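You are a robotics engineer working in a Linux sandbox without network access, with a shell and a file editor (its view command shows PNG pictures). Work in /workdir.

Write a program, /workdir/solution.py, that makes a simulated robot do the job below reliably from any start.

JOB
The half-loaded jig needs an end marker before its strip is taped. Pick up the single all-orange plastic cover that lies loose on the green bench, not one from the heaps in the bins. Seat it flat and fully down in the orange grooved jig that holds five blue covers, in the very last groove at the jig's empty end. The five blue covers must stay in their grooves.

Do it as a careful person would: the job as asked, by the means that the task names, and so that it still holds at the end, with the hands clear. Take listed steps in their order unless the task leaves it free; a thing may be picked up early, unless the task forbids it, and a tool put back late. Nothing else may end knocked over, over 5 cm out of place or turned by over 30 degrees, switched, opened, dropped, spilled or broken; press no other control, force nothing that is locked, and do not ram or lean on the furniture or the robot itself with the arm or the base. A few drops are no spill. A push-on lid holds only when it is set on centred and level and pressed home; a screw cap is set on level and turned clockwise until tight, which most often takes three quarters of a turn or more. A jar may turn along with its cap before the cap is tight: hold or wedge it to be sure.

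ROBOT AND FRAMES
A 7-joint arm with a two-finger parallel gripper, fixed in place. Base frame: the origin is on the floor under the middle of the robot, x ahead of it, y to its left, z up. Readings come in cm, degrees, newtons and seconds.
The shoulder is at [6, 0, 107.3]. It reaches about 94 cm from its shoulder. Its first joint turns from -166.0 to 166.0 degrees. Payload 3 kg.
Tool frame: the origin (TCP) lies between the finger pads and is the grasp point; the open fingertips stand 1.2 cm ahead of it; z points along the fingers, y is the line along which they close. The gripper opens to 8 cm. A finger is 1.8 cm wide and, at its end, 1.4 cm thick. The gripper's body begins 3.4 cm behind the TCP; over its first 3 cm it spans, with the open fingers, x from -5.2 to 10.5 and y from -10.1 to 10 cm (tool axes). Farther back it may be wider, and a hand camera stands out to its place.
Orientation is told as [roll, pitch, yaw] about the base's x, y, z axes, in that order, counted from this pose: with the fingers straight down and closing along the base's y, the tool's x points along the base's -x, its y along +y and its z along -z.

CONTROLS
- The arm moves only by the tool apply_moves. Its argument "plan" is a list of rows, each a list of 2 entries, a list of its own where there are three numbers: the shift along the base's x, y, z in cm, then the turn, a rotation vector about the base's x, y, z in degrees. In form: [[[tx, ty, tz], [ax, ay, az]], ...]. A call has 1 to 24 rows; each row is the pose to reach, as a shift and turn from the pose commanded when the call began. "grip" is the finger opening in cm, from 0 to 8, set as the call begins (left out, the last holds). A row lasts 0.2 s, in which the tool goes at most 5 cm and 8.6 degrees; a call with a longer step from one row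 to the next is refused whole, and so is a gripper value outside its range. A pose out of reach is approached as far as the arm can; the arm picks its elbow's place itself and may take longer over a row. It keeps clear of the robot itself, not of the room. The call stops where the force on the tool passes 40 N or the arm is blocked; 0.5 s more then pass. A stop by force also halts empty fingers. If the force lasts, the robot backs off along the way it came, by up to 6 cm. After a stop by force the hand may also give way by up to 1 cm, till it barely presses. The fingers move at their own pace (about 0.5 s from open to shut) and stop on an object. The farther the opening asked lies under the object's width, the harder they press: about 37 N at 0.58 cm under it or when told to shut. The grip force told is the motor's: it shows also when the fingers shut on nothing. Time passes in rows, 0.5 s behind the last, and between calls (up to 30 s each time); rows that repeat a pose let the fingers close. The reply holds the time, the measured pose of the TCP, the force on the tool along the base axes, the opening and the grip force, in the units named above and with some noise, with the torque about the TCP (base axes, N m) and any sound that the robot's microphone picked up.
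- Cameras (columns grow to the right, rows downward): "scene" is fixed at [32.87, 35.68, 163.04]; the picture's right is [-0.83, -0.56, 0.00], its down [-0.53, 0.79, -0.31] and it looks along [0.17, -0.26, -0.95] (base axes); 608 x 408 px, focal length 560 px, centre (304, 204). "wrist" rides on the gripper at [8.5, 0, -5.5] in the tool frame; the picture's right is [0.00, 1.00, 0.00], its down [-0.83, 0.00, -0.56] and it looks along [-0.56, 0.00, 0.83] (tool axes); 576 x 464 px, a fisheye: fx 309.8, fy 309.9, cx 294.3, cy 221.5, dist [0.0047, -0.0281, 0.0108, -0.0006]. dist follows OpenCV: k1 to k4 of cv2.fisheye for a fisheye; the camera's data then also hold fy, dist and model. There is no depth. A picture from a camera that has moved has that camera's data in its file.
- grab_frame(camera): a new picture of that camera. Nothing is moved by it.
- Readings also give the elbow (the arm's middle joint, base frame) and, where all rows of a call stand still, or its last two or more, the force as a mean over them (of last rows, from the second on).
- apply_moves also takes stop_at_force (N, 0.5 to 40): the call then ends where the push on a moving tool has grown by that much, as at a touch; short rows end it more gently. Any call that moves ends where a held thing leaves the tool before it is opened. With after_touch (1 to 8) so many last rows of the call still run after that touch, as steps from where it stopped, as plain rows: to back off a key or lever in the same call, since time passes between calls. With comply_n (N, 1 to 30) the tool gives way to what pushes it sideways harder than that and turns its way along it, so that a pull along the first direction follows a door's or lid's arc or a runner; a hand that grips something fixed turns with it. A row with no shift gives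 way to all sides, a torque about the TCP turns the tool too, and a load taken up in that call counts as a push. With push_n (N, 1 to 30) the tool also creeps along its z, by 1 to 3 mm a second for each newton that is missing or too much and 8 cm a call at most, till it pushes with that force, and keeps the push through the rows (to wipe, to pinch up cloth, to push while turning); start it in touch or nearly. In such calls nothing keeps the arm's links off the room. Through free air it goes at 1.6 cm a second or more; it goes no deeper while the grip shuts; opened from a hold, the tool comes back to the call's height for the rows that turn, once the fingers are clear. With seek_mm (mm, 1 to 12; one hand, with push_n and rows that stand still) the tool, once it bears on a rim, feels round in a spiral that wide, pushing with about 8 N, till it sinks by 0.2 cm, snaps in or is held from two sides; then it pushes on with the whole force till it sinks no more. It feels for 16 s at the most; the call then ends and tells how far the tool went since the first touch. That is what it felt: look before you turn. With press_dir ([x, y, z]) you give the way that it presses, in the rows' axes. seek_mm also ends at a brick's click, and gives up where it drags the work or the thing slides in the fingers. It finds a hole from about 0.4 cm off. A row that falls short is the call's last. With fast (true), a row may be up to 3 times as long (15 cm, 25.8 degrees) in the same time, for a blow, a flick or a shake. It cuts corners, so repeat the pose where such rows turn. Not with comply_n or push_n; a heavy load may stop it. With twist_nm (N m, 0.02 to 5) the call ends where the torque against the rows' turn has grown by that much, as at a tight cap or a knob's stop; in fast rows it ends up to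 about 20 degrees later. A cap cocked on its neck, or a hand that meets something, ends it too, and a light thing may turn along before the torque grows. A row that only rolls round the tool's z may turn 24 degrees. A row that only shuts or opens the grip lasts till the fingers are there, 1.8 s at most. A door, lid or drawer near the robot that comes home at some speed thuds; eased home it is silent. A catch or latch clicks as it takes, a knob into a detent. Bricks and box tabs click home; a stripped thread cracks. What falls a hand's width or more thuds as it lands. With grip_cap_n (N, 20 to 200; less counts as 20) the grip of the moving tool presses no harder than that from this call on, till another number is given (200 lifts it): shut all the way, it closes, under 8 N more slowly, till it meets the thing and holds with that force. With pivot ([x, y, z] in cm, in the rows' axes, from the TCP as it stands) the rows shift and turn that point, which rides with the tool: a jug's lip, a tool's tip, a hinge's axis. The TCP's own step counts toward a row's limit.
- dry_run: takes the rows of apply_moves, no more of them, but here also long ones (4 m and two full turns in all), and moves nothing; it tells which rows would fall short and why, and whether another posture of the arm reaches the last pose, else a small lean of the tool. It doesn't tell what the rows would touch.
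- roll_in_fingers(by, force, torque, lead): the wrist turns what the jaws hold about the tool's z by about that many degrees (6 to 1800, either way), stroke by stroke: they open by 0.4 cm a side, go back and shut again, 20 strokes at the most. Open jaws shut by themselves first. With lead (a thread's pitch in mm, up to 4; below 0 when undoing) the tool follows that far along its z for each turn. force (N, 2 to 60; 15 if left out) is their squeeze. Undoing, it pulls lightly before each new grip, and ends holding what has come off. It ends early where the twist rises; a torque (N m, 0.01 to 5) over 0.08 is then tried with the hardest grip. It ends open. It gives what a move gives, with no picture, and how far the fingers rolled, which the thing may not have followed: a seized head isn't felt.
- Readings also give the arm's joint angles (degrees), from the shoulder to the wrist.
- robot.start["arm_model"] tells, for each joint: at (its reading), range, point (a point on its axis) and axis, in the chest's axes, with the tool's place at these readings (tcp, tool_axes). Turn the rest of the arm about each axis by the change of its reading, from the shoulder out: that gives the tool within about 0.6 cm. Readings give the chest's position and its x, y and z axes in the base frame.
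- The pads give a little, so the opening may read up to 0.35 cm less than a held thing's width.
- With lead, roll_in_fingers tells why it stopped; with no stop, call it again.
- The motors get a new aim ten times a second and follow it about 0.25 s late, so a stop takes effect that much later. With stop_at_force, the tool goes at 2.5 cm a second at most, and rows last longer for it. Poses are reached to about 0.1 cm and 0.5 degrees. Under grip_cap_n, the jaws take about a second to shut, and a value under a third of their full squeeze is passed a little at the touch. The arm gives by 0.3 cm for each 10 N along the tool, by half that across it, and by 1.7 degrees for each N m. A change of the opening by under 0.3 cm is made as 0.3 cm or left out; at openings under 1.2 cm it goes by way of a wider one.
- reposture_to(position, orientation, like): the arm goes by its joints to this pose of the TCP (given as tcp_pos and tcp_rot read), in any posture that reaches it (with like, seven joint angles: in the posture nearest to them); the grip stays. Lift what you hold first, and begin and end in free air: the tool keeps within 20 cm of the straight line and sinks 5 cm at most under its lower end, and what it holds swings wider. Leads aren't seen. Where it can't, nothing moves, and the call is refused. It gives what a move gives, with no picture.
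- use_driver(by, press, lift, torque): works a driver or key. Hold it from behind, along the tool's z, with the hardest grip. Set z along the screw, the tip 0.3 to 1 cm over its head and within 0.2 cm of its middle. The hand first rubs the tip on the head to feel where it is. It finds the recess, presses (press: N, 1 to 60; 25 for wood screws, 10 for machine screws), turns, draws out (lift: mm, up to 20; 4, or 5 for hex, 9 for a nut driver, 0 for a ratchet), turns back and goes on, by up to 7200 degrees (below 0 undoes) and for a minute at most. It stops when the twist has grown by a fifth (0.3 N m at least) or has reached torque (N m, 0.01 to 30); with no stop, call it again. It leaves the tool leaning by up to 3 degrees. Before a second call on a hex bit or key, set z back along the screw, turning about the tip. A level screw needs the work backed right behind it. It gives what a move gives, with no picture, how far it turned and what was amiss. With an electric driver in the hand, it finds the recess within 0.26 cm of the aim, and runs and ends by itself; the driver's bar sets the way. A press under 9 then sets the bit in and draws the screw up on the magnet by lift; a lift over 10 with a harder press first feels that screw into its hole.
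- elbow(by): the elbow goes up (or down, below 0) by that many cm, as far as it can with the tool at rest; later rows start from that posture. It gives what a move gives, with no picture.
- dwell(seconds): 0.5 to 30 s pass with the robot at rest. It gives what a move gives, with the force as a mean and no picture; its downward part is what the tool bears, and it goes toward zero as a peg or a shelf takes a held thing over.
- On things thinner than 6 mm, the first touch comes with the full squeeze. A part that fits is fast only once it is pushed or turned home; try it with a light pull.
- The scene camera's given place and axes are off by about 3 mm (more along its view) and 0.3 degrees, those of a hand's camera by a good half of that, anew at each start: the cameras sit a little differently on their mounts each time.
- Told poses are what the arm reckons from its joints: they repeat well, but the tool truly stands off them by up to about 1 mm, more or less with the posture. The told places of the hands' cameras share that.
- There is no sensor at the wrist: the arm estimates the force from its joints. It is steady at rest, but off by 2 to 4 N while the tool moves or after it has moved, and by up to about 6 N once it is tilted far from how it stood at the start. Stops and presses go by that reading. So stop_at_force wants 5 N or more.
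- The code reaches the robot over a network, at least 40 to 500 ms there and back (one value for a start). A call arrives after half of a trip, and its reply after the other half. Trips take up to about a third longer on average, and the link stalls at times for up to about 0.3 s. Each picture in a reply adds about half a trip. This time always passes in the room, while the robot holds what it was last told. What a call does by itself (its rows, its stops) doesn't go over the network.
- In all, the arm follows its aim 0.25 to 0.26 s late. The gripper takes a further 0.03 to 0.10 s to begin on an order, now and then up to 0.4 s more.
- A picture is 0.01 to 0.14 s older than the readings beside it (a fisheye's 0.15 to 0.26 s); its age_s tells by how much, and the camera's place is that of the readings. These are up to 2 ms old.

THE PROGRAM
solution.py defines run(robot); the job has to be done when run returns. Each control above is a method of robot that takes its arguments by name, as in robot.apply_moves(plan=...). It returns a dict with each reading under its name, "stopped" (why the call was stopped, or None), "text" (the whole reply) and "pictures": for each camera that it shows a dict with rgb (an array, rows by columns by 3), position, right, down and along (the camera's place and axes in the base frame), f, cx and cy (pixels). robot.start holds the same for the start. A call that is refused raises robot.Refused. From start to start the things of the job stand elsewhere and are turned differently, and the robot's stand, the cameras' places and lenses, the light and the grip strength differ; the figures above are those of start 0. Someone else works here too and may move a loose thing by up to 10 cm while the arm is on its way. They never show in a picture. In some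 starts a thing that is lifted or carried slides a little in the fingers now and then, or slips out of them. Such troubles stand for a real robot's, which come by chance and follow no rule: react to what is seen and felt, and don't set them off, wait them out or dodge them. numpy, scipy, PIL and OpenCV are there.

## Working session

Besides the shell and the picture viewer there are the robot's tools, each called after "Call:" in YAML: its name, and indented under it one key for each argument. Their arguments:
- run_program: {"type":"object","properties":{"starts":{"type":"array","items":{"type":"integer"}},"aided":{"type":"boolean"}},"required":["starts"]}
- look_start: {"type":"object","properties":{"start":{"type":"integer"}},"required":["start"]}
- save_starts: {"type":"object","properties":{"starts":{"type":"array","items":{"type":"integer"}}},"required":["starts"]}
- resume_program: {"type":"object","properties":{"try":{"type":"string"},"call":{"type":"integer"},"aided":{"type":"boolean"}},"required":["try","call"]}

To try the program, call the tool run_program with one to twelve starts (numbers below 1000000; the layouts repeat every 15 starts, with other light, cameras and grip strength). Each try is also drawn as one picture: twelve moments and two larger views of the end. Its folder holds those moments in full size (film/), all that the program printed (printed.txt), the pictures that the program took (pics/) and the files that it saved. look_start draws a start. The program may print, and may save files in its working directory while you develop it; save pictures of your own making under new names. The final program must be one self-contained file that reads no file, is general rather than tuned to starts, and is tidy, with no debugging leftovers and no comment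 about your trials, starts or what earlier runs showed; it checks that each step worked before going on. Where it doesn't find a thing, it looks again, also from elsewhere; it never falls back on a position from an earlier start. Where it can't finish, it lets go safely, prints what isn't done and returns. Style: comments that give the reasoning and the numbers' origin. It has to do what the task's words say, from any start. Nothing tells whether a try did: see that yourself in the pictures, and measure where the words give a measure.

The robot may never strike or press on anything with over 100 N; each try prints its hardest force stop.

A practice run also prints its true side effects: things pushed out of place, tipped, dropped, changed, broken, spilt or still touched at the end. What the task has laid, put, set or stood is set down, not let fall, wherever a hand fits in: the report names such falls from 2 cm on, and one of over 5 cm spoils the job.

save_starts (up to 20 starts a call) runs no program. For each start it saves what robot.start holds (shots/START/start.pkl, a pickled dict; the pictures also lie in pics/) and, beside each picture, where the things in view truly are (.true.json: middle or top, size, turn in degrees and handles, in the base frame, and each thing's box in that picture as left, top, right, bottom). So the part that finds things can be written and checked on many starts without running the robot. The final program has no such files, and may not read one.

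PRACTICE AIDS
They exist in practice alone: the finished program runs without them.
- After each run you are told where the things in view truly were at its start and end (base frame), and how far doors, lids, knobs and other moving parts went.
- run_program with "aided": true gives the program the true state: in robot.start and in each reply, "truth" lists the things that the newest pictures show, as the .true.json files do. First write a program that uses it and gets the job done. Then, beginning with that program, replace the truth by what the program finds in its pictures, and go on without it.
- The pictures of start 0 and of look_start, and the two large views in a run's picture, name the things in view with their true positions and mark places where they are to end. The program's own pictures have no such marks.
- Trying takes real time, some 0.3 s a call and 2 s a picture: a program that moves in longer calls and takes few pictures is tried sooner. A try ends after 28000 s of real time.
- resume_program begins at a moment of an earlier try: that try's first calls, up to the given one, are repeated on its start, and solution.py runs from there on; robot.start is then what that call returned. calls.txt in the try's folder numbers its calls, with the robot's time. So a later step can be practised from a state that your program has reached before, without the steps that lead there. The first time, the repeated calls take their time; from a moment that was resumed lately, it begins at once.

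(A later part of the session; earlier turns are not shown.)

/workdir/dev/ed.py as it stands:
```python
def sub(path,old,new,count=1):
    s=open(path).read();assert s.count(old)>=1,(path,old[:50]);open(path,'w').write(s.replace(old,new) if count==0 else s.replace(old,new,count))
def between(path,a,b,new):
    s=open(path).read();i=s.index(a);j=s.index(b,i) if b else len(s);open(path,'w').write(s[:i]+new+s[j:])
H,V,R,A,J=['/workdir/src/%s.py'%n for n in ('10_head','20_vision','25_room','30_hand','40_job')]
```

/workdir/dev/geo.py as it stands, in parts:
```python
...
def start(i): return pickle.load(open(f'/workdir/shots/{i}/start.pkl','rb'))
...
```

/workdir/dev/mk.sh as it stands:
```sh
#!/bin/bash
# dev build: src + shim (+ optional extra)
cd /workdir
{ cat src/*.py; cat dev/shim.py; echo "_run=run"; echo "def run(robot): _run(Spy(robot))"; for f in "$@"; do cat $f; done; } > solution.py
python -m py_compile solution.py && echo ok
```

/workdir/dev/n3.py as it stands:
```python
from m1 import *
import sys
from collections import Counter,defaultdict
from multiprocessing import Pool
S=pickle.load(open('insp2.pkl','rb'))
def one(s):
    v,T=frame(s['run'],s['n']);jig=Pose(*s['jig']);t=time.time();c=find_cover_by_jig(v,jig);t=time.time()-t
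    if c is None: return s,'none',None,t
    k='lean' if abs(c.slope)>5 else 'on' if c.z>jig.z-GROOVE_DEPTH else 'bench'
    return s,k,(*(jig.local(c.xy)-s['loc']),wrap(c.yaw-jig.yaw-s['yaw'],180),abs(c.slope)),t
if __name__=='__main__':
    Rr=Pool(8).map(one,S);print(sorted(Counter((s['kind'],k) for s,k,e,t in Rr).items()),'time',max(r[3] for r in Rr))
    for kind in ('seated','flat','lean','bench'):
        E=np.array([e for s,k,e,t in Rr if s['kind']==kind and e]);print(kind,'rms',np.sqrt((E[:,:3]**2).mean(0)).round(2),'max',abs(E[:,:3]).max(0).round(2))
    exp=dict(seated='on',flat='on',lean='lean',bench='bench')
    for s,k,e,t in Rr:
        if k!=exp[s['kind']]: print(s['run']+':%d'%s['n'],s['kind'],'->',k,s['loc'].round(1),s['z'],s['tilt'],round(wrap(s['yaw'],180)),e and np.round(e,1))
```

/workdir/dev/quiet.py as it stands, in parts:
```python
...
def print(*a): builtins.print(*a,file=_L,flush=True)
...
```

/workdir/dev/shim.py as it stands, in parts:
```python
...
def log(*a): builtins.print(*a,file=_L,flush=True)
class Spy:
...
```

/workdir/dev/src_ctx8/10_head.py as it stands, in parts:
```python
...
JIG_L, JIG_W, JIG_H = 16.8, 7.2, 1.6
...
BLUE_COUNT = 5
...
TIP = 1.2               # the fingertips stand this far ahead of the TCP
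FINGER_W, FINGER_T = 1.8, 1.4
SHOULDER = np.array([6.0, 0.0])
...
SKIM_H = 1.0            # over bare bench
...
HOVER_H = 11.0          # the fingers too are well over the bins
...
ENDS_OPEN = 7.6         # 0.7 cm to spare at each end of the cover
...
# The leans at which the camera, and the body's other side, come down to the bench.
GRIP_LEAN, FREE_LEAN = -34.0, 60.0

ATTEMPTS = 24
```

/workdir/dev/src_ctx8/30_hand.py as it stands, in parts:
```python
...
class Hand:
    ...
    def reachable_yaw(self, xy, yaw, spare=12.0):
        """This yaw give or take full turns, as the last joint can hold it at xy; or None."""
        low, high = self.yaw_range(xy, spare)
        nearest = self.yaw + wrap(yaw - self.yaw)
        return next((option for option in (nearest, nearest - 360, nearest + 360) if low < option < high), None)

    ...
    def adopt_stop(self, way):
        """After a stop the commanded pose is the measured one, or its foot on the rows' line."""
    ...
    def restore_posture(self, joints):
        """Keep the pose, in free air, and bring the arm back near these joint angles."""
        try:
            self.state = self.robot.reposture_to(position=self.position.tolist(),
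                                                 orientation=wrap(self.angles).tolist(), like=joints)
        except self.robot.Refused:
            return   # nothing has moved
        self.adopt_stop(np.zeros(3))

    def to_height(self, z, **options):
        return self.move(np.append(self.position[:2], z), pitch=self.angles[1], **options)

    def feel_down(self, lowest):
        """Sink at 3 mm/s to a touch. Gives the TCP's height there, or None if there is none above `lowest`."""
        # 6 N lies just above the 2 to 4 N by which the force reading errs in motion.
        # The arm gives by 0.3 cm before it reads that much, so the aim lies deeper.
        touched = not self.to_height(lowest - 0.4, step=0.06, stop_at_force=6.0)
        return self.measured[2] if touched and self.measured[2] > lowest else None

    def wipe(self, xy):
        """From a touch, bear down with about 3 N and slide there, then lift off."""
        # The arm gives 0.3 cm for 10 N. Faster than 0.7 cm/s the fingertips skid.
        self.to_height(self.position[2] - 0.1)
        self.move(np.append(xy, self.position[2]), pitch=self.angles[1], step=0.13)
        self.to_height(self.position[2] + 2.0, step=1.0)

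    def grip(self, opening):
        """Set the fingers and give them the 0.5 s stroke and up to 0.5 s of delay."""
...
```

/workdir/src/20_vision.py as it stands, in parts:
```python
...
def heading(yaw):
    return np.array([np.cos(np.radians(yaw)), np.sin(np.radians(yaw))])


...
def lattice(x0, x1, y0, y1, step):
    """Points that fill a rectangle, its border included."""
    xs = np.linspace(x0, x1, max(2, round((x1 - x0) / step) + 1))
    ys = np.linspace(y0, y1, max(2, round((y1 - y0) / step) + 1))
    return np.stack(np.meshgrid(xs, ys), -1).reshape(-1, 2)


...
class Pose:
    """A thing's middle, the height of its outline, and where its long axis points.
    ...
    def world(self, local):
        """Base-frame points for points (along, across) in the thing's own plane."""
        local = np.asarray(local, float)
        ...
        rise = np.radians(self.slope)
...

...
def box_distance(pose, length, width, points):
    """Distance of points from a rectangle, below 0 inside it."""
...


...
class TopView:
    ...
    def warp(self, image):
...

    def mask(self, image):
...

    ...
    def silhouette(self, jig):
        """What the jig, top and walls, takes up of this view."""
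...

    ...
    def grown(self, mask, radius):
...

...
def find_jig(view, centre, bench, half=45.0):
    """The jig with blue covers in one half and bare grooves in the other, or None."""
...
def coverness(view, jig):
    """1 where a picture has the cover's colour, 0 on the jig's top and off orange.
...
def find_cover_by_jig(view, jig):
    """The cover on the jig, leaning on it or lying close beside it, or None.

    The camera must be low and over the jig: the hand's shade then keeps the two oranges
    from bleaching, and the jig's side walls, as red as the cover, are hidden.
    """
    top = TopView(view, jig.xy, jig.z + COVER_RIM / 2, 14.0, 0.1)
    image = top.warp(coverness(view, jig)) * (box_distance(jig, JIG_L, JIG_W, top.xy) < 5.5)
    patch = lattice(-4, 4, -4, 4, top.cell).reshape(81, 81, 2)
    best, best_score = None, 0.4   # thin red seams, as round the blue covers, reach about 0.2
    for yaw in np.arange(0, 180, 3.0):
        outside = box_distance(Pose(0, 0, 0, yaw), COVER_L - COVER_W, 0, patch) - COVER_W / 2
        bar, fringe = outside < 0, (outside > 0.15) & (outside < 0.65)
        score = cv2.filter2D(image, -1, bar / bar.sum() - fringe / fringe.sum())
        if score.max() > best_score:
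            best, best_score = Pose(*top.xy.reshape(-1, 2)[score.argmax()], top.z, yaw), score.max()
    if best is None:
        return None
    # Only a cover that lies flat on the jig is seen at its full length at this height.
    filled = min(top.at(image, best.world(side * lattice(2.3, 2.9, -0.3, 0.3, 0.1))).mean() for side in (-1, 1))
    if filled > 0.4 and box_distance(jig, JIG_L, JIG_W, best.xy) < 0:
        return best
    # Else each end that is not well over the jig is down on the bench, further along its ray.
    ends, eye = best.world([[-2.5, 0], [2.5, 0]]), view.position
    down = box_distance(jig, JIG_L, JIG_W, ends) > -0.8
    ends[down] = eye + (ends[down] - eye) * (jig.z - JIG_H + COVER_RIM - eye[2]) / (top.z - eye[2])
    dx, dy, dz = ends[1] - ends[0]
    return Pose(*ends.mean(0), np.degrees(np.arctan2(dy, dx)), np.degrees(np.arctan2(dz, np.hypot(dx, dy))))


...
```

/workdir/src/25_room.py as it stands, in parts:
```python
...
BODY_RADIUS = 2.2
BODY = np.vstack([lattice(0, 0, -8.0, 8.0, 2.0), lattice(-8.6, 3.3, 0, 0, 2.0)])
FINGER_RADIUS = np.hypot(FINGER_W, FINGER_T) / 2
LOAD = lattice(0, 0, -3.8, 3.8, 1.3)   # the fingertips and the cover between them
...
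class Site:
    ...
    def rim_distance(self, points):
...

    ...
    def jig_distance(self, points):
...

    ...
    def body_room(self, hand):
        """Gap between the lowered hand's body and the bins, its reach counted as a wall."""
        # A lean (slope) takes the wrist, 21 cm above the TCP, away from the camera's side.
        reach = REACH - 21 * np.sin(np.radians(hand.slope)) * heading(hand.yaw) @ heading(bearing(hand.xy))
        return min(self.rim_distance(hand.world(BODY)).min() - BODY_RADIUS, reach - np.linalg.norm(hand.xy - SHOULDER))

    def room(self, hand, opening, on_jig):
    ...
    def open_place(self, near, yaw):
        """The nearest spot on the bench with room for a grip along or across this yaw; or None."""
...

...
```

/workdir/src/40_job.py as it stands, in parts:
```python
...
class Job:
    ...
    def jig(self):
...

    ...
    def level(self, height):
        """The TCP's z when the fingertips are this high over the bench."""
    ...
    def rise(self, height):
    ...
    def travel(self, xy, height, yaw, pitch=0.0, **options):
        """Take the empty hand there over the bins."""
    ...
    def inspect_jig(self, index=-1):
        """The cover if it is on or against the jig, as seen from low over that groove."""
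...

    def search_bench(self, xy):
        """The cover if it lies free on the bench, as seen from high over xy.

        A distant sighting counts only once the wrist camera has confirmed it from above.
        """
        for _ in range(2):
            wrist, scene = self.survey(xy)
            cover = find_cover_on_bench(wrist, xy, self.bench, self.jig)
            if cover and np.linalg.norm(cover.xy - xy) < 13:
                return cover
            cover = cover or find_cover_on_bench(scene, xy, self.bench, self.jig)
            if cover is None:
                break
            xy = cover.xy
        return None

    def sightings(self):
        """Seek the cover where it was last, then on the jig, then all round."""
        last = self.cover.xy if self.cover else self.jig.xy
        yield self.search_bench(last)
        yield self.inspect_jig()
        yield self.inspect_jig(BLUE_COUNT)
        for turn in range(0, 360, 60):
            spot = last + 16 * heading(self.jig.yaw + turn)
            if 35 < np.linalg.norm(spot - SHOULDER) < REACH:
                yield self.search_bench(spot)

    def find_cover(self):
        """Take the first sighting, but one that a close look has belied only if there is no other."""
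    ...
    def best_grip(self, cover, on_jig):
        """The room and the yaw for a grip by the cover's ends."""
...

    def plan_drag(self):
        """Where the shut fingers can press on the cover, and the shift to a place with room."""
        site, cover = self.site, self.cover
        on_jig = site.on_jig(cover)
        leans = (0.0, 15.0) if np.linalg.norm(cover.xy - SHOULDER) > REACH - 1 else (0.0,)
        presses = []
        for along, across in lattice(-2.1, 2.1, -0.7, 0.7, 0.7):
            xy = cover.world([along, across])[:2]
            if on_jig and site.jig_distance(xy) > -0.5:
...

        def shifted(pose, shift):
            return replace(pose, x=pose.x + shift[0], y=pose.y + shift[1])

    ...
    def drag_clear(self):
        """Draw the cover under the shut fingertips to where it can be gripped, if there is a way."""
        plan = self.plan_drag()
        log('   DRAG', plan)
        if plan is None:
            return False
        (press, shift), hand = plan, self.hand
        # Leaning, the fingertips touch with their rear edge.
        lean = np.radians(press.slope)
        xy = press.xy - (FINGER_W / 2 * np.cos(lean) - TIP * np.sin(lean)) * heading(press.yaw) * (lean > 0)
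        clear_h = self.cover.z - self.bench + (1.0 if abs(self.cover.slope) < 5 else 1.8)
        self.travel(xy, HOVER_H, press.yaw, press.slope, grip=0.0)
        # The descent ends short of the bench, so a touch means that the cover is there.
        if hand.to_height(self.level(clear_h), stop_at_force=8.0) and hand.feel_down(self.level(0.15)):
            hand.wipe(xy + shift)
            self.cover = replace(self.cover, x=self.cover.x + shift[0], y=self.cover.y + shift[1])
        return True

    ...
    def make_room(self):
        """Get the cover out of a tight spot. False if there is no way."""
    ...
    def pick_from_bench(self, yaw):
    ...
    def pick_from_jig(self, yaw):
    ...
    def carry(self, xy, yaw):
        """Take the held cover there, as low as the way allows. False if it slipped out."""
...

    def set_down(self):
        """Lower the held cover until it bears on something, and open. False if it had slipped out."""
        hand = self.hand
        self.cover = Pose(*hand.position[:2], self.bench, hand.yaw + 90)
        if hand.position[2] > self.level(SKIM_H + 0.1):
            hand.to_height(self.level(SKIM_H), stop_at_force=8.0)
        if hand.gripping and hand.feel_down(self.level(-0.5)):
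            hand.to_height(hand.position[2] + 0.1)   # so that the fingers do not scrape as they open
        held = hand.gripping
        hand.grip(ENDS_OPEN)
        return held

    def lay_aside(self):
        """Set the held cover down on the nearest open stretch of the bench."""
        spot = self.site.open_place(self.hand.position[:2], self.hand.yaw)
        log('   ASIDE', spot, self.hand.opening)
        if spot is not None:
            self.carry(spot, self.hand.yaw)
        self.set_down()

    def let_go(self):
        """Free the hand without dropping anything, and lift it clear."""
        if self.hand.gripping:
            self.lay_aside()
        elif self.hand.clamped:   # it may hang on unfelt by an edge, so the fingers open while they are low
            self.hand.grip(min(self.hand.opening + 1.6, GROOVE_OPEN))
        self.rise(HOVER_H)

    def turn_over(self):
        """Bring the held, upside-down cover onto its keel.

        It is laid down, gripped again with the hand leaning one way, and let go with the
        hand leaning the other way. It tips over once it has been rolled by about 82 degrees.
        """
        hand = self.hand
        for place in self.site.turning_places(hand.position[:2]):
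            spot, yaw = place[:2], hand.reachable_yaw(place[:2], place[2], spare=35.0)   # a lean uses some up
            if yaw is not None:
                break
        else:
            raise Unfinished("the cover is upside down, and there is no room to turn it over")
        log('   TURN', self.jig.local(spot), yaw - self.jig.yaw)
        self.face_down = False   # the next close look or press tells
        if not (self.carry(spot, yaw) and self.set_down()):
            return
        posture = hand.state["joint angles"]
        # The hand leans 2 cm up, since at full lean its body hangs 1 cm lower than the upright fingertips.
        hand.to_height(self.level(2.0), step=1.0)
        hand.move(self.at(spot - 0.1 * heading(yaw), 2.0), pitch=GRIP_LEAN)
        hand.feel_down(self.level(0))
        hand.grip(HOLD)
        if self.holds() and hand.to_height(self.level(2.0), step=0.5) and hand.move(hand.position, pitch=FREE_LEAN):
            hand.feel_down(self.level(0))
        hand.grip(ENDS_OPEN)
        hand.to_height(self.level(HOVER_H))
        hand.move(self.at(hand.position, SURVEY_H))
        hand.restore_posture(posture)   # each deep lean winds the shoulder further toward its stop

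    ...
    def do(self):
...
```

View /workdir/dev/o.png

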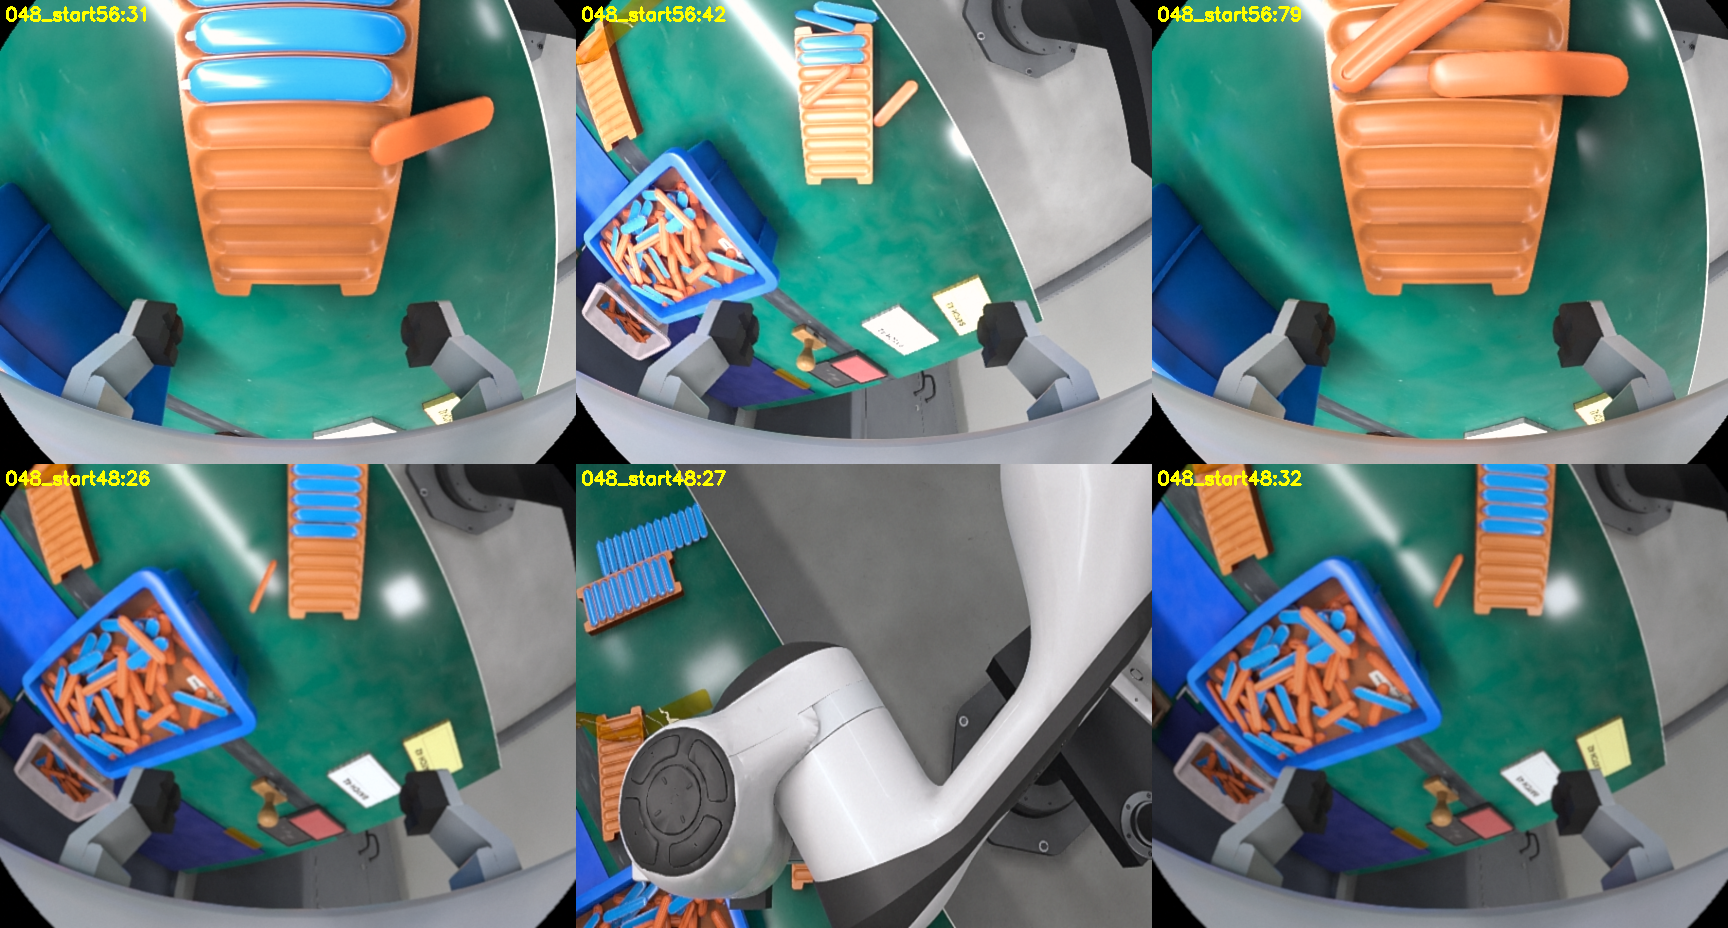

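```bash
cd /workdir; cat > dev/e.py <<'E'
from ed import *
# release
sub(A,'''            self.adopt_stop(np.zeros(3))''','''            self.adopt_stop(np.zeros(3))''')
s=open(A).read().rstrip('\n')+'''

    def release(self):
        """Open just enough to free the cover, so that the fingers sweep nothing aside."""
        self.grip(min(self.opening + 1.6, ENDS_OPEN))
        self.clamped = False


'''
open(A,'w').write(s)
between(J,'    def set_down(self):','    def turn_over(self):','''    def set_down(self):
        """Lower the held cover until it bears on something, and open. False if it had slipped out."""
        hand = self.hand
        self.cover = Pose(*hand.position[:2], self.bench, hand.yaw + 90)
        if hand.gripping and hand.position[2] > self.level(SKIM_H + 0.1):
            hand.to_height(self.level(SKIM_H), stop_at_force=8.0)
        if hand.gripping and hand.feel_down(self.level(-0.5)):
            hand.to_height(hand.position[2] + 0.1)   # so that the fingers do not scrape as they open
        held = hand.gripping
        hand.release()
        return held

    def let_go(self):
        """Lift the hand clear. A held cover is first laid on the nearest open stretch of the bench."""
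        hand = self.hand
        if hand.gripping:
            spot = self.site.open_place(hand.position[:2], hand.yaw)
            log('   ASIDE', spot, hand.opening)
            if spot is not None:
                self.carry(spot, hand.yaw)
            self.set_down()
        elif hand.clamped:   # it may hang on unfelt by an edge, so the fingers open while they are low
            hand.release()
        self.rise(HOVER_H)

''')
# vision
sub(V,'''    image = top.warp(coverness(view, jig)) * (box_distance(jig, JIG_L, JIG_W, top.xy) < 5.5)
''','''    # Beside the jig any orange is the cover, however bleached.
    beside = top.mask(view.orange) & ~top.grown(top.silhouette(jig), 0.1)
    image = np.maximum(top.warp(coverness(view, jig)), beside) * (box_distance(jig, JIG_L, JIG_W, top.xy) < 5.5)
''')
# leaning drag
sub(H,'''GRIP_LEAN, FREE_LEAN = -34.0, 60.0
''','''GRIP_LEAN, FREE_LEAN = -34.0, 60.0
DRAG_LEAN = 30.0        # lifts the camera over a bin's rim, and lengthens the reach
''')
sub(R,'''FINGER_RADIUS =''','''# What stays below a bin's rim at DRAG_LEAN: the body and the wrist, set back.
LEANING_BODY = np.vstack([lattice(2.0, 3.6, -8.0, 8.0, 1.6), lattice(4.0, 8.0, -2.0, 2.0, 2.0)])
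FINGER_RADIUS =''')
sub(R,'''        return min(self.rim_distance(hand.world(BODY)).min() - BODY_RADIUS, reach - np.linalg.norm(hand.xy - SHOULDER))
''','''        body = replace(hand, slope=0.0).world(LEANING_BODY if hand.slope else BODY)
        return min(self.rim_distance(body).min() - BODY_RADIUS, reach - np.linalg.norm(hand.xy - SHOULDER))
''')
between(J,'    def plan_drag(self):','        def shifted(pose','''    def plan_drag(self, lean):
        """Where the shut fingers can press on the cover, and the shift to a place with room; or None."""
        site, cover = self.site, self.cover
        on_jig = site.on_jig(cover)
        presses = []
        for along, across in lattice(-2.1, 2.1, -0.7, 0.7, 0.7):
            xy = cover.world([along, across])[:2]
            if on_jig and site.jig_distance(xy) > -0.5:
                continue   # a press on an overhang would tip it off
            for yaw in range(0, 360, 10):
                press = Pose(*xy, 0, self.hand.reachable_yaw(xy, yaw), lean)
                room = -1 if press.yaw is None else site.room(press, 0, on_jig)
                if room > 0:
                    presses.append((min(room, 1.2) - 0.2 * abs(along) - abs(across), room, press))
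        presses = sorted(presses, key=lambda entry: -entry[0])[:40]

''')
between(J,'        plan = self.plan_drag()','            hand.wipe(xy + shift)','''        plan = self.plan_drag(0.0) or self.plan_drag(DRAG_LEAN)
        log('   DRAG', plan and (plan[0].slope, plan[1]), plan)
        if plan is None:
            return False
        (press, shift), hand = plan, self.hand
        # Leaning, the fingertips touch with their rear edge, which lies back and lower.
        cos, sin = heading(press.slope)
        xy = press.xy - (FINGER_W / 2 * cos - TIP * sin) * heading(press.yaw) * (press.slope > 0)
        dip = FINGER_W / 2 * sin + TIP * (cos - 1)
        self.travel(xy, HOVER_H, press.yaw, press.slope, grip=0.0)
        # It may stand on its edge or lean, hence the early slowing. The descent ends short
        # of the bench, so a touch means that the cover is there.
        if (hand.to_height(self.cover.z + TIP + dip + 1.8, stop_at_force=8.0)
                and hand.feel_down(self.level(dip + 0.15))):
''')
E
cd dev && python e.py; python n3.py | grep -v 'lean -> none\|lean -> on .* 1[0-9][0-9] \|lean -> on .* 1[468] '; cd ..; grep -n "lay_aside" src/*.py
```

```text
[(('bench', 'bench'), 1), (('bench', 'lean'), 4), (('flat', 'lean'), 7), (('flat', 'none'), 7), (('flat', 'on'), 44), (('lean', 'bench'), 12), (('lean', 'lean'), 78), (('lean', 'on'), 21), (('seated', 'none'), 3), (('seated', 'on'), 143)] time 1.7357268333435059
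seated rms [0.1  0.12 1.22] max [0.17 0.28 2.6 ]
flat rms [0.18 0.34 4.1 ] max [ 0.72  1.7  22.05]
lean rms [0.5  0.33 8.22] max [ 1.19  0.8  20.65]
bench rms [ 0.69  0.29 11.86] max [ 0.83  0.58 13.22]
022_start28:66 flat -> none [2.3 0.6] 78.0 3 -23 None
026_start21:42 seated -> none [6.6 0.1] 77.6 0 -89 None
026_start21:48 seated -> none [6.6 0.1] 77.6 0 -89 None
032_start1:31 flat -> lean [ 1.2 -3.1] 77.8 0 70 [-0.5 -0.6 22.  13.5]
032_start1:69 flat -> none [ 2.1 -1.2] 77.7 3 88 None
033_start15:495 seated -> none [6.6 0. ] 77.6 0 -90 None
037_start9:120 bench -> lean [ 9.7 -2.7] 76.2 0 -74 [-0.7 -0.6 12.8 13.1]
037_start9:141 bench -> lean [ 9.7 -2.7] 76.2 0 -74 [-0.8  0.1 13.2 13.3]
037_start9:162 bench -> lean [ 9.7 -2.7] 76.2 0 -74 [-0.8  0.1 13.1 13.3]
037_start9:183 bench -> lean [ 9.7 -2.7] 76.2 0 -74 [-0.8 -0.1 13.2 13.3]
041_start16:360 flat -> lean [3.8 1. ] 77.7 3 88 [  0.4   0.3 -10.7  13.9]
044_start47:66 flat -> lean [ 1.2 -2.8] 77.8 0 68 [ 0.3 -0.3  8.4 14. ]
044_start47:88 flat -> none [ 0.9 -2. ] 77.8 0 70 None
044_start49:49 lean -> on [ 3.4 -0.3] 77.7 26 -89 [0.  0.  0.4 0. ]
044_start51:32 flat -> none [ 1.5 -1.8] 77.8 3 -70 None
044_start53:100 lean -> bench [-1.2 -5. ] 77.3 24 59 [  1.1  -0.1 -18.5   0. ]
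044_start53:142 lean -> bench [-1.2 -5. ] 77.3 24 58 [  1.1  -0.2 -17.5   0. ]
044_start53:163 lean -> bench [-1.5 -5.1] 77.3 27 57 [  1.   -0.2 -16.5   0. ]
044_start53:184 lean -> bench [-1.8 -5.2] 77.2 27 55 [  1.   -0.2 -14.5   0. ]
044_start53:198 lean -> bench [-1.7 -5.3] 77.2 24 54 [  0.9  -0.1 -16.5   0. ]
044_start53:218 lean -> bench [-1.9 -5.3] 77.2 24 53 [  1.   -0.1 -15.5   0. ]
044_start58:31 lean -> bench [-0.6 -5.4] 77.2 21 62 [ 0.2 -0.1 -6.6  0. ]
044_start58:35 lean -> bench [-0.6 -5.4] 77.2 21 62 [  1.    0.  -18.6   0. ]
044_start58:45 lean -> bench [-0.7 -5.4] 77.2 21 61 [ 0.3 -0.2 -5.6  0. ]
044_start58:49 lean -> bench [-0.7 -5.4] 77.2 21 61 [  1.2   0.1 -17.6   0. ]
046_start46:30 flat -> lean [-1.4 -2.5] 78.1 0 80 [-0.1 -0.5  0.8 13.7]
046_start58:118 lean -> bench [-0.2 -5.1] 77.2 23 61 [  1.1  -0.1 -20.5   0. ]
046_start58:139 lean -> bench [-0.6 -5.2] 77.2 22 60 [  1.   -0.2 -16.6   0. ]
047_start46:73 flat -> none [-1.6 -2.4] 78.1 0 72 None
047_start53:30 flat -> none [-2.3 -1.9] 78.1 0 74 None
047_start53:52 flat -> none [-1.8 -1.7] 78.1 0 69 None
048_start52:44 flat -> lean [3.9 2. ] 77.9 0 59 [ 0.7  0.4 -5.9 13. ]
048_start56:79 flat -> lean [-0.9  2.5] 77.8 4 -85 [-0.   1.2  0.5 13.5]
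048_start56:93 flat -> lean [-0.6  2.5] 77.8 4 88 [ 0.1  1.7 -6.7 13.2]
```

```bash
cd /workdir; cat > dev/e.py <<'E'
from ed import *
sub(J,'''    def search_bench(self, xy):''','''    def search_jig(self):
        """The cover if it is on or against the jig.

        Where the light bleaches an end, one that lies flat seems short, as if it leant;
        so there is a second look, with the hand's shade elsewhere.
        """
        first = self.inspect_jig()
        if first and self.site.on_jig(first):
            return first
        second = self.inspect_jig(BLUE_COUNT)
        return second if second and self.site.on_jig(second) else first or second

    def search_bench(self, xy):''')
sub(J,'''        yield self.inspect_jig()
        yield self.inspect_jig(BLUE_COUNT)
''','''        yield self.search_jig()
''')
E
cd dev && python e.py; python n3.py | grep 'lean -> on' | awk '{print $1,$5,$6,$7,$8,$9,$10,$11}' | grep -v ' 1[67][0-9] '; cd ..
cat > dev/nb.py <<'E'
# dev: push the cover close to the bin with a leaning hand, then let the job finish
def run(robot):
    R=Spy(robot);job=Job(R);H=job.hand;job.find_jig();site=job.site
    r=np.random.default_rng(int(robot.start['pictures']['wrist']['rgb'].sum())%100000+SEED)
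    g=site.grid;D=site.from_rim
    def toward(p):
        d=np.array([site.rim_distance(p+e)-site.rim_distance(p-e) for e in np.eye(2)*1.2]);return -d/np.linalg.norm(d)
    for _ in range(8):
        job.find_cover();on=site.on_jig(job.cover);room,yaw=job.best_grip(job.cover,on)
        if room<0 and not on and job.make_room(): job.let_go();continue
        for _ in range(20000):
            p=job.jig.world([r.uniform(-10,8),r.uniform(-16,-6.8)])[:2];y=H.reachable_yaw(p,r.uniform(0,360))
            if y is not None and 6<site.rim_distance(p)<8.5 and site.room(Pose(*p,0,y),ENDS_OPEN,False)>0.8 and np.linalg.norm(p-SHOULDER)<76: break
        if (job.pick_from_jig(yaw) if on else job.pick_from_bench(yaw)) and job.carry(p,y) and job.set_down(): job.let_go();break
        job.cover=Pose(*H.position[:2],76,0);job.let_go()
    job.find_cover();c=job.cover;u=toward(c.xy);want=r.uniform(2.2,3.8)
    yaw=H.reachable_yaw(c.xy,np.degrees(np.arctan2(-u[1],-u[0])),spare=25)
    if yaw is not None:
        job.travel(c.xy-.18*heading(yaw),HOVER_H,yaw,30.0,grip=0.0)
        if H.to_height(job.level(2.4),stop_at_force=8.0) and H.feel_down(job.level(.45)):
            H.wipe(c.xy+u*(site.rim_distance(c.xy)-want))
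    job.let_go();job.find_cover();log('INJECT pushed',yaw,want,site.rim_distance(c.xy),site.rim_distance(job.cover.xy));job.clearings=0
    job.do();print('done')
SEED=0
E
bash dev/mk.sh dev/nb.py
```

```text
032_start1:90 [ 3.5 -0.1] 77.7 18 -90 [-0.
032_start10:72 [ 1.7 -1.4] 77.8 16 80 [
032_start10:81 [ 1.7 -1.4] 77.8 16 80 [
032_start10:98 [ 3.5 -0.3] 77.7 18 88 [-0.
032_start12:41 [ 3.2 -1.1] 77.8 18 82 [-0.
032_start3:31 [ 1.9 -2.1] 77.8 14 82 [-0.
032_start3:65 [ 3.3 -1.1] 77.8 14 81 [-0.
044_start49:49 [ 3.4 -0.3] 77.7 26 -89 [0.
048_start59:97 [-1.6 3.2] 78.0 14 68 [-0.1 -0.
ok
```

Call:
run_program:
  starts: [45,48,53,57]
  aided: true

```text
start 45: the program ran to its end; ended at 171 s after 115 calls; force stops 0; side effects: none; picture: runs/049_start45/film.png
truly, at the start (base frame, cm): filmless cover middle [64.4, 15.5, 76.2], turned 19.0 degrees; tenth groove of jig 2 top [47.5, 34.7, 77.3], turned 11.0 degrees; batch ticket pad middle [24.0, 55.2, 76.4], turned -48.0 degrees; batch ticket pad middle [33.2, 62.9, 76.4], turned -41.0 degrees; plastic cover middle [49.0, 27.5, 77.6], turned 11.0 degrees; grooved jig number 2 middle [48.7, 28.2, 76.8], turned 11.0 degrees; plastic cover middle [49.0, 26.0, 77.6], turned 11.0 degrees; plastic cover middle [49.5, 24.5, 77.6], turned 11.0 degrees
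truly, at the end (base frame, cm): filmless cover middle [47.6, 34.7, 77.6], turned 11.0 degrees; tenth groove of jig 2 top [47.5, 34.7, 77.3], turned 11.0 degrees; plastic cover middle [49.0, 27.5, 77.6], turned 11.0 degrees; plastic cover middle [64.0, 38.4, 84.2], turned -37.0 degrees; plastic cover middle [61.7, 38.2, 82.2], turned 142.0 degrees; plastic cover middle [49.0, 26.0, 77.6], turned 11.0 degrees; plastic cover middle [62.1, 39.0, 82.6], turned 92.0 degrees; plastic cover middle [58.3, 43.0, 81.9], turned 139.0 degrees; plastic cover middle [49.5, 24.5, 77.6], turned 11.0 degrees; grooved jig number 2 middle [48.7, 28.2, 76.8], turned 11.0 degrees; plastic cover middle [63.8, 40.0, 83.7], turned -140.0 degrees; plastic cover middle [63.8, 39.3, 83.2], turned -111.0 degrees; plastic cover middle [49.8, 23.1, 77.6], turned 11.0 degrees; plastic cover middle [50.0, 21.6, 77.6], turned 11.0 degrees; plastic cover middle [64.5, 37.2, 81.9], turned -141.0 degrees; plastic cover middle [58.6, 46.0, 82.4], turned -14.0 degrees
done

start 48: the program ran to its end; ended at 143 s after 100 calls; force stops 0; side effects: none; picture: runs/049_start48/film.png
truly, at the start (base frame, cm): filmless cover middle [28.3, 61.0, 76.2], turned -160.0 degrees; tenth groove of jig 2 top [9.1, 63.1, 77.3], turned 55.0 degrees; plastic cover middle [20.1, 55.7, 77.6], turned 55.0 degrees; plastic cover middle [18.9, 56.5, 77.6], turned 55.0 degrees; plastic cover middle [17.7, 57.3, 77.6], turned 55.0 degrees; plastic cover middle [16.3, 58.0, 77.6], turned 55.0 degrees; plastic cover middle [15.3, 59.1, 77.6], turned 55.0 degrees; grooved jig number 2 middle [14.6, 59.3, 76.8], turned 55.0 degrees; plastic cover middle [58.4, 60.6, 77.6], turned -13.0 degrees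; plastic cover middle [58.8, 62.1, 77.6], turned -13.0 degrees; plastic cover middle [63.6, 51.3, 76.2], turned -14.0 degrees; plastic cover middle [59.4, 63.5, 77.6], turned -13.0 degrees; plastic cover middle [63.9, 52.8, 76.2], turned -15.0 degrees; plastic cover middle [18.1, 77.4, 84.2], turned 8.0 degrees; plastic cover middle [16.7, 75.6, 82.2], turned -173.0 degrees; plastic cover middle [59.6, 64.9, 77.6], turned -13.0 degrees
truly, at the end (base frame, cm): filmless cover middle [9.0, 63.1, 77.6], turned -124.0 degrees; tenth groove of jig 2 top [9.1, 63.1, 77.3], turned 55.0 degrees; plastic cover middle [15.3, 59.1, 77.6], turned 55.0 degrees; plastic cover middle [18.1, 77.4, 84.2], turned 8.0 degrees; plastic cover middle [16.7, 75.6, 82.2], turned -173.0 degrees; plastic cover middle [16.3, 58.0, 77.6], turned 55.0 degrees; plastic cover middle [16.3, 76.5, 82.6], turned 137.0 degrees; plastic cover middle [17.7, 57.3, 77.6], turned 55.0 degrees; plastic cover middle [10.8, 76.6, 81.9], turned -176.0 degrees; grooved jig number 2 middle [14.6, 59.4, 76.8], turned 55.0 degrees; plastic cover middle [16.8, 78.4, 83.7], turned -95.0 degrees; plastic cover middle [17.4, 77.9, 83.2], turned -66.0 degrees; plastic cover middle [18.9, 56.5, 77.6], turned 55.0 degrees; plastic cover middle [20.1, 55.7, 77.6], turned 55.0 degrees; plastic cover middle [19.3, 76.9, 81.9], turned -96.0 degrees; plastic cover middle [8.9, 79.0, 82.4], turned 31.0 degrees
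done

start 53: the program ran to its end; ended at 117 s after 79 calls; force stops 0; side effects: none; picture: runs/049_start53/film.png
truly, at the start (base frame, cm): filmless cover middle [33.2, 61.2, 76.2], turned -148.0 degrees; tenth groove of jig 2 top [14.1, 63.1, 77.3], turned 55.0 degrees; batch ticket pad middle [-17.0, 61.0, 76.4], turned -3.0 degrees; plastic cover middle [20.3, 59.1, 77.6], turned 55.0 degrees; plastic cover middle [21.3, 58.0, 77.6], turned 55.0 degrees
truly, at the end (base frame, cm): filmless cover middle [14.1, 63.2, 77.6], turned -124.0 degrees; tenth groove of jig 2 top [14.1, 63.1, 77.3], turned 56.0 degrees; plastic cover middle [20.3, 59.1, 77.6], turned 56.0 degrees; plastic cover middle [21.3, 58.0, 77.6], turned 56.0 degrees; plastic cover middle [23.1, 77.4, 84.2], turned 8.0 degrees; plastic cover middle [21.7, 75.6, 82.2], turned -173.0 degrees; plastic cover middle [21.3, 76.5, 82.6], turned 137.0 degrees; plastic cover middle [22.7, 57.3, 77.6], turned 56.0 degrees; grooved jig number 2 middle [19.6, 59.4, 76.8], turned 56.0 degrees; plastic cover middle [15.8, 76.6, 81.9], turned -176.0 degrees; plastic cover middle [21.8, 78.4, 83.7], turned -95.0 degrees; plastic cover middle [23.9, 56.5, 77.6], turned 56.0 degrees; plastic cover middle [22.4, 77.9, 83.2], turned -66.0 degrees; plastic cover middle [25.1, 55.7, 77.6], turned 56.0 degrees; plastic cover middle [24.3, 76.9, 81.9], turned -96.0 degrees; plastic cover middle [13.9, 79.0, 82.4], turned 31.0 degrees
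done

start 57: the program ran to its end; ended at 152 s after 101 calls; force stops 0; side effects: none; picture: runs/049_start57/film.png
truly, at the start (base frame, cm): filmless cover middle [34.4, 58.8, 76.2], turned -61.0 degrees; tenth groove of jig 2 top [14.1, 63.1, 77.3], turned 55.0 degrees; plastic cover middle [25.1, 55.7, 77.6], turned 55.0 degrees; plastic cover middle [23.9, 56.5, 77.6], turned 55.0 degrees; plastic cover middle [22.7, 57.3, 77.6], turned 55.0 degrees; plastic cover middle [21.3, 58.0, 77.6], turned 55.0 degrees; plastic cover middle [20.3, 59.1, 77.6], turned 55.0 degrees
truly, at the end (base frame, cm): filmless cover middle [14.0, 63.0, 77.6], turned -124.0 degrees; tenth groove of jig 2 top [14.1, 63.1, 77.3], turned 56.0 degrees; plastic cover middle [20.3, 59.1, 77.6], turned 56.0 degrees; plastic cover middle [23.1, 77.4, 84.2], turned 8.0 degrees; plastic cover middle [21.3, 58.0, 77.6], turned 56.0 degrees; plastic cover middle [21.7, 75.6, 82.2], turned -173.0 degrees; plastic cover middle [21.3, 76.5, 82.6], turned 137.0 degrees; plastic cover middle [22.7, 57.4, 77.6], turned 56.0 degrees; plastic cover middle [15.8, 76.6, 81.9], turned -176.0 degrees; grooved jig number 2 middle [19.6, 59.4, 76.8], turned 56.0 degrees; plastic cover middle [21.8, 78.4, 83.7], turned -95.0 degrees; plastic cover middle [23.9, 56.5, 77.6], turned 56.0 degrees; plastic cover middle [22.4, 77.9, 83.2], turned -66.0 degrees; plastic cover middle [25.1, 55.7, 77.6], turned 56.0 degrees; plastic cover middle [24.3, 76.9, 81.9], turned -96.0 degrees; plastic cover middle [13.9, 79.0, 82.4], turned 31.0 degrees
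done
```

```bash
cd /workdir; sed -i "s/re.sub(r'DRAG .\*\\\\\[','DRAG \[',l)\[:60\]/re.sub(r'(DRAG [^]]*.).*',r'\\\\1',l)[:60]/" dev/sum.py; grep -n DRAG dev/sum.py; cat > dev/s.sh <<'E'
cd /workdir; python dev/sum.py runs/$1_* | sed 's/ROUTE \[[^];]*\]\? *;\?//g' | cut -c1-180
E
bash dev/s.sh 049
```

```text
14:    else: out.append(re.sub(r'(DRAG [^]]*.).*',r'\1',l)[:60])
== runs/049_start45
 
INJECT pushed None 3.3 6.8 6.8 ;
[40] 59.8 26.4 76.4 110.9 0.0  room 1.6 20.9 | T [59.6 26.1 76.2] y-69 t0 rel10.2-10.8 ;  [55] t=76 [54.7 28.2 79.6 stopped in row 8: the held thing 
[60] 57.6 25.9 76.4 137.4 0.0  room 0.6 47.4 | T [57.4 25.7 76.2] y-42 t0 rel8.0-10.7 ;  [75] t=106 [48.3 32.0 79.5 stopped in row 11: the held thing left the to
[83] 50.5 32.3 77.9 153.0 0.0 ON room 1.8 63.0 | T [50.3 32.1 77.9] y-27 t0 rel2.3-3.1 ;  PRESS 1.59 0.25
done
== runs/049_start48
  [22] t=32 [27.9 64.8 78.2 stopped in row 8: the held thing left the tool; the commande [] ; 
INJECT pushed None 3.5 5.9 5.9 ;
[61] 23.5 66.2 76.5 169.3 0.0  room 1.3 79.3 | T [23.5 66.0 76.2] y169 t0 rel10.6-10.1 ;  PRESS 1.60 0.25
done
== runs/049_start53
 
INJECT pushed None 3.5 8.0 8.0 ;
[40] 33.5 67.3 76.0 -146.9 0.0  room 2.8 123.1 | T [33.7 67.4 76.2] y-147 t0 rel14.8-13.6 ;  PRESS 1.57 0.26
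done
== runs/049_start57
MOVED ; DRAG 0.0 [-3. 0.] ; 
INJECT pushed None 3.5 8.2 8.2 ;
[62] 27.2 63.7 76.3 166.5 0.0  room 1.7 76.5 | T [27.4 63.7 76.2] y167 t0 rel8.1-10.6 ;  PRESS 1.59 0.23
done
```

```bash
cd /workdir; wc -l src/*.py; cat dev/nb.py; cat dev/mk.sh; cat dev/e15.py
```

```text
   57 src/10_head.py
  445 src/20_vision.py
  155 src/25_room.py
  127 src/30_hand.py
  520 src/40_job.py
 1304 total
# dev: push the cover close to the bin with a leaning hand, then let the job finish
def run(robot):
    R=Spy(robot);job=Job(R);H=job.hand;job.find_jig();site=job.site
    r=np.random.default_rng(int(robot.start['pictures']['wrist']['rgb'].sum())%100000+SEED)
    g=site.grid;D=site.from_rim
    def toward(p):
        d=np.array([site.rim_distance(p+e)-site.rim_distance(p-e) for e in np.eye(2)*1.2]);return -d/np.linalg.norm(d)
    for _ in range(8):
        job.find_cover();on=site.on_jig(job.cover);room,yaw=job.best_grip(job.cover,on)
        if room<0 and not on and job.make_room(): job.let_go();continue
        for _ in range(20000):
            p=job.jig.world([r.uniform(-10,8),r.uniform(-16,-6.8)])[:2];y=H.reachable_yaw(p,r.uniform(0,360))
            if y is not None and 6<site.rim_distance(p)<8.5 and site.room(Pose(*p,0,y),ENDS_OPEN,False)>0.8 and np.linalg.norm(p-SHOULDER)<76: break
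        if (job.pick_from_jig(yaw) if on else job.pick_from_bench(yaw)) and job.carry(p,y) and job.set_down(): job.let_go();break
        job.cover=Pose(*H.position[:2],76,0);job.let_go()
    job.find_cover();c=job.cover;u=toward(c.xy);want=r.uniform(2.2,3.8)
    yaw=H.reachable_yaw(c.xy,np.degrees(np.arctan2(-u[1],-u[0])),spare=25)
    if yaw is not None:
        job.travel(c.xy-.18*heading(yaw),HOVER_H,yaw,30.0,grip=0.0)
        if H.to_height(job.level(2.4),stop_at_force=8.0) and H.feel_down(job.level(.45)):
            H.wipe(c.xy+u*(site.rim_distance(c.xy)-want))
    job.let_go();job.find_cover();log('INJECT pushed',yaw,want,site.rim_distance(c.xy),site.rim_distance(job.cover.xy));job.clearings=0
    job.do();print('done')
SEED=0
#!/bin/bash
# dev build: src + shim (+ optional extra)
cd /workdir
{ cat src/*.py; cat dev/shim.py; echo "_run=run"; echo "def run(robot): _run(Spy(robot))"; for f in "$@"; do cat $f; done; } > solution.py
python -m py_compile solution.py && echo ok
# dev: lay the cover at the far limit, push it further out with a leaning hand, then let the job finish
def run(robot):
    R=Spy(robot);job=Job(R);H=job.hand;job.find_jig()
    for _ in range(8):
        job.find_cover();on=job.site.on_jig(job.cover);room,yaw=job.best_grip(job.cover,on)
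        if room<0 and not on and job.make_room(): job.let_go();continue
        b0=bearing(job.cover.xy)
        opts=[SHOULDER+78.5*heading(b0+d) for d in (0,-3,3,-6,6,-9,9,-12,12,-15,15)]
        ok=[f for f in opts if job.site.grid.at(job.site.bare,f+lattice(-5,5,-5,5,1.)).mean()>.9 and job.site.grid.at(job.site.bare,f+5*heading(bearing(f))+lattice(-4,4,-4,4,1.)).mean()>.9]
        far=(ok or opts)[0];log('FAR',far,len(ok))
        if (job.pick_from_jig(yaw) if on else job.pick_from_bench(yaw)) and job.carry(far,H.reachable_yaw(far,bearing(far)+90) or H.reachable_yaw(far,bearing(far)-90) or H.yaw) and job.set_down(): job.let_go();break
        job.cover=Pose(*H.position[:2],76,0);job.let_go()
    job.find_cover();c=job.cover
    yaw=H.reachable_yaw(c.xy,bearing(c.xy)+180) or H.reachable_yaw(c.xy,bearing(c.xy))
    log('INJECT far',c,yaw,bearing(c.xy))
    for yaw in (H.reachable_yaw(c.xy,bearing(c.xy)+180),H.reachable_yaw(c.xy,bearing(c.xy))):
        if yaw is None: continue
        lean=-15.0*np.sign(heading(yaw)@heading(bearing(c.xy)))
        l=np.radians(15)
        xy=c.xy-np.sign(lean)*(FINGER_W/2*np.cos(l)-TIP*np.sin(l))*heading(yaw)
        job.travel(xy,HOVER_H,yaw,lean,grip=0.0)
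        if H.to_height(job.level(1.4),stop_at_force=8.0) and H.feel_down(job.level(.15)):
            H.wipe(xy+OUT*heading(bearing(c.xy)))
        break
    job.let_go();log('INJECT pushed');job.clearings=0
    job.do();print('done')
OUT=4.0
```

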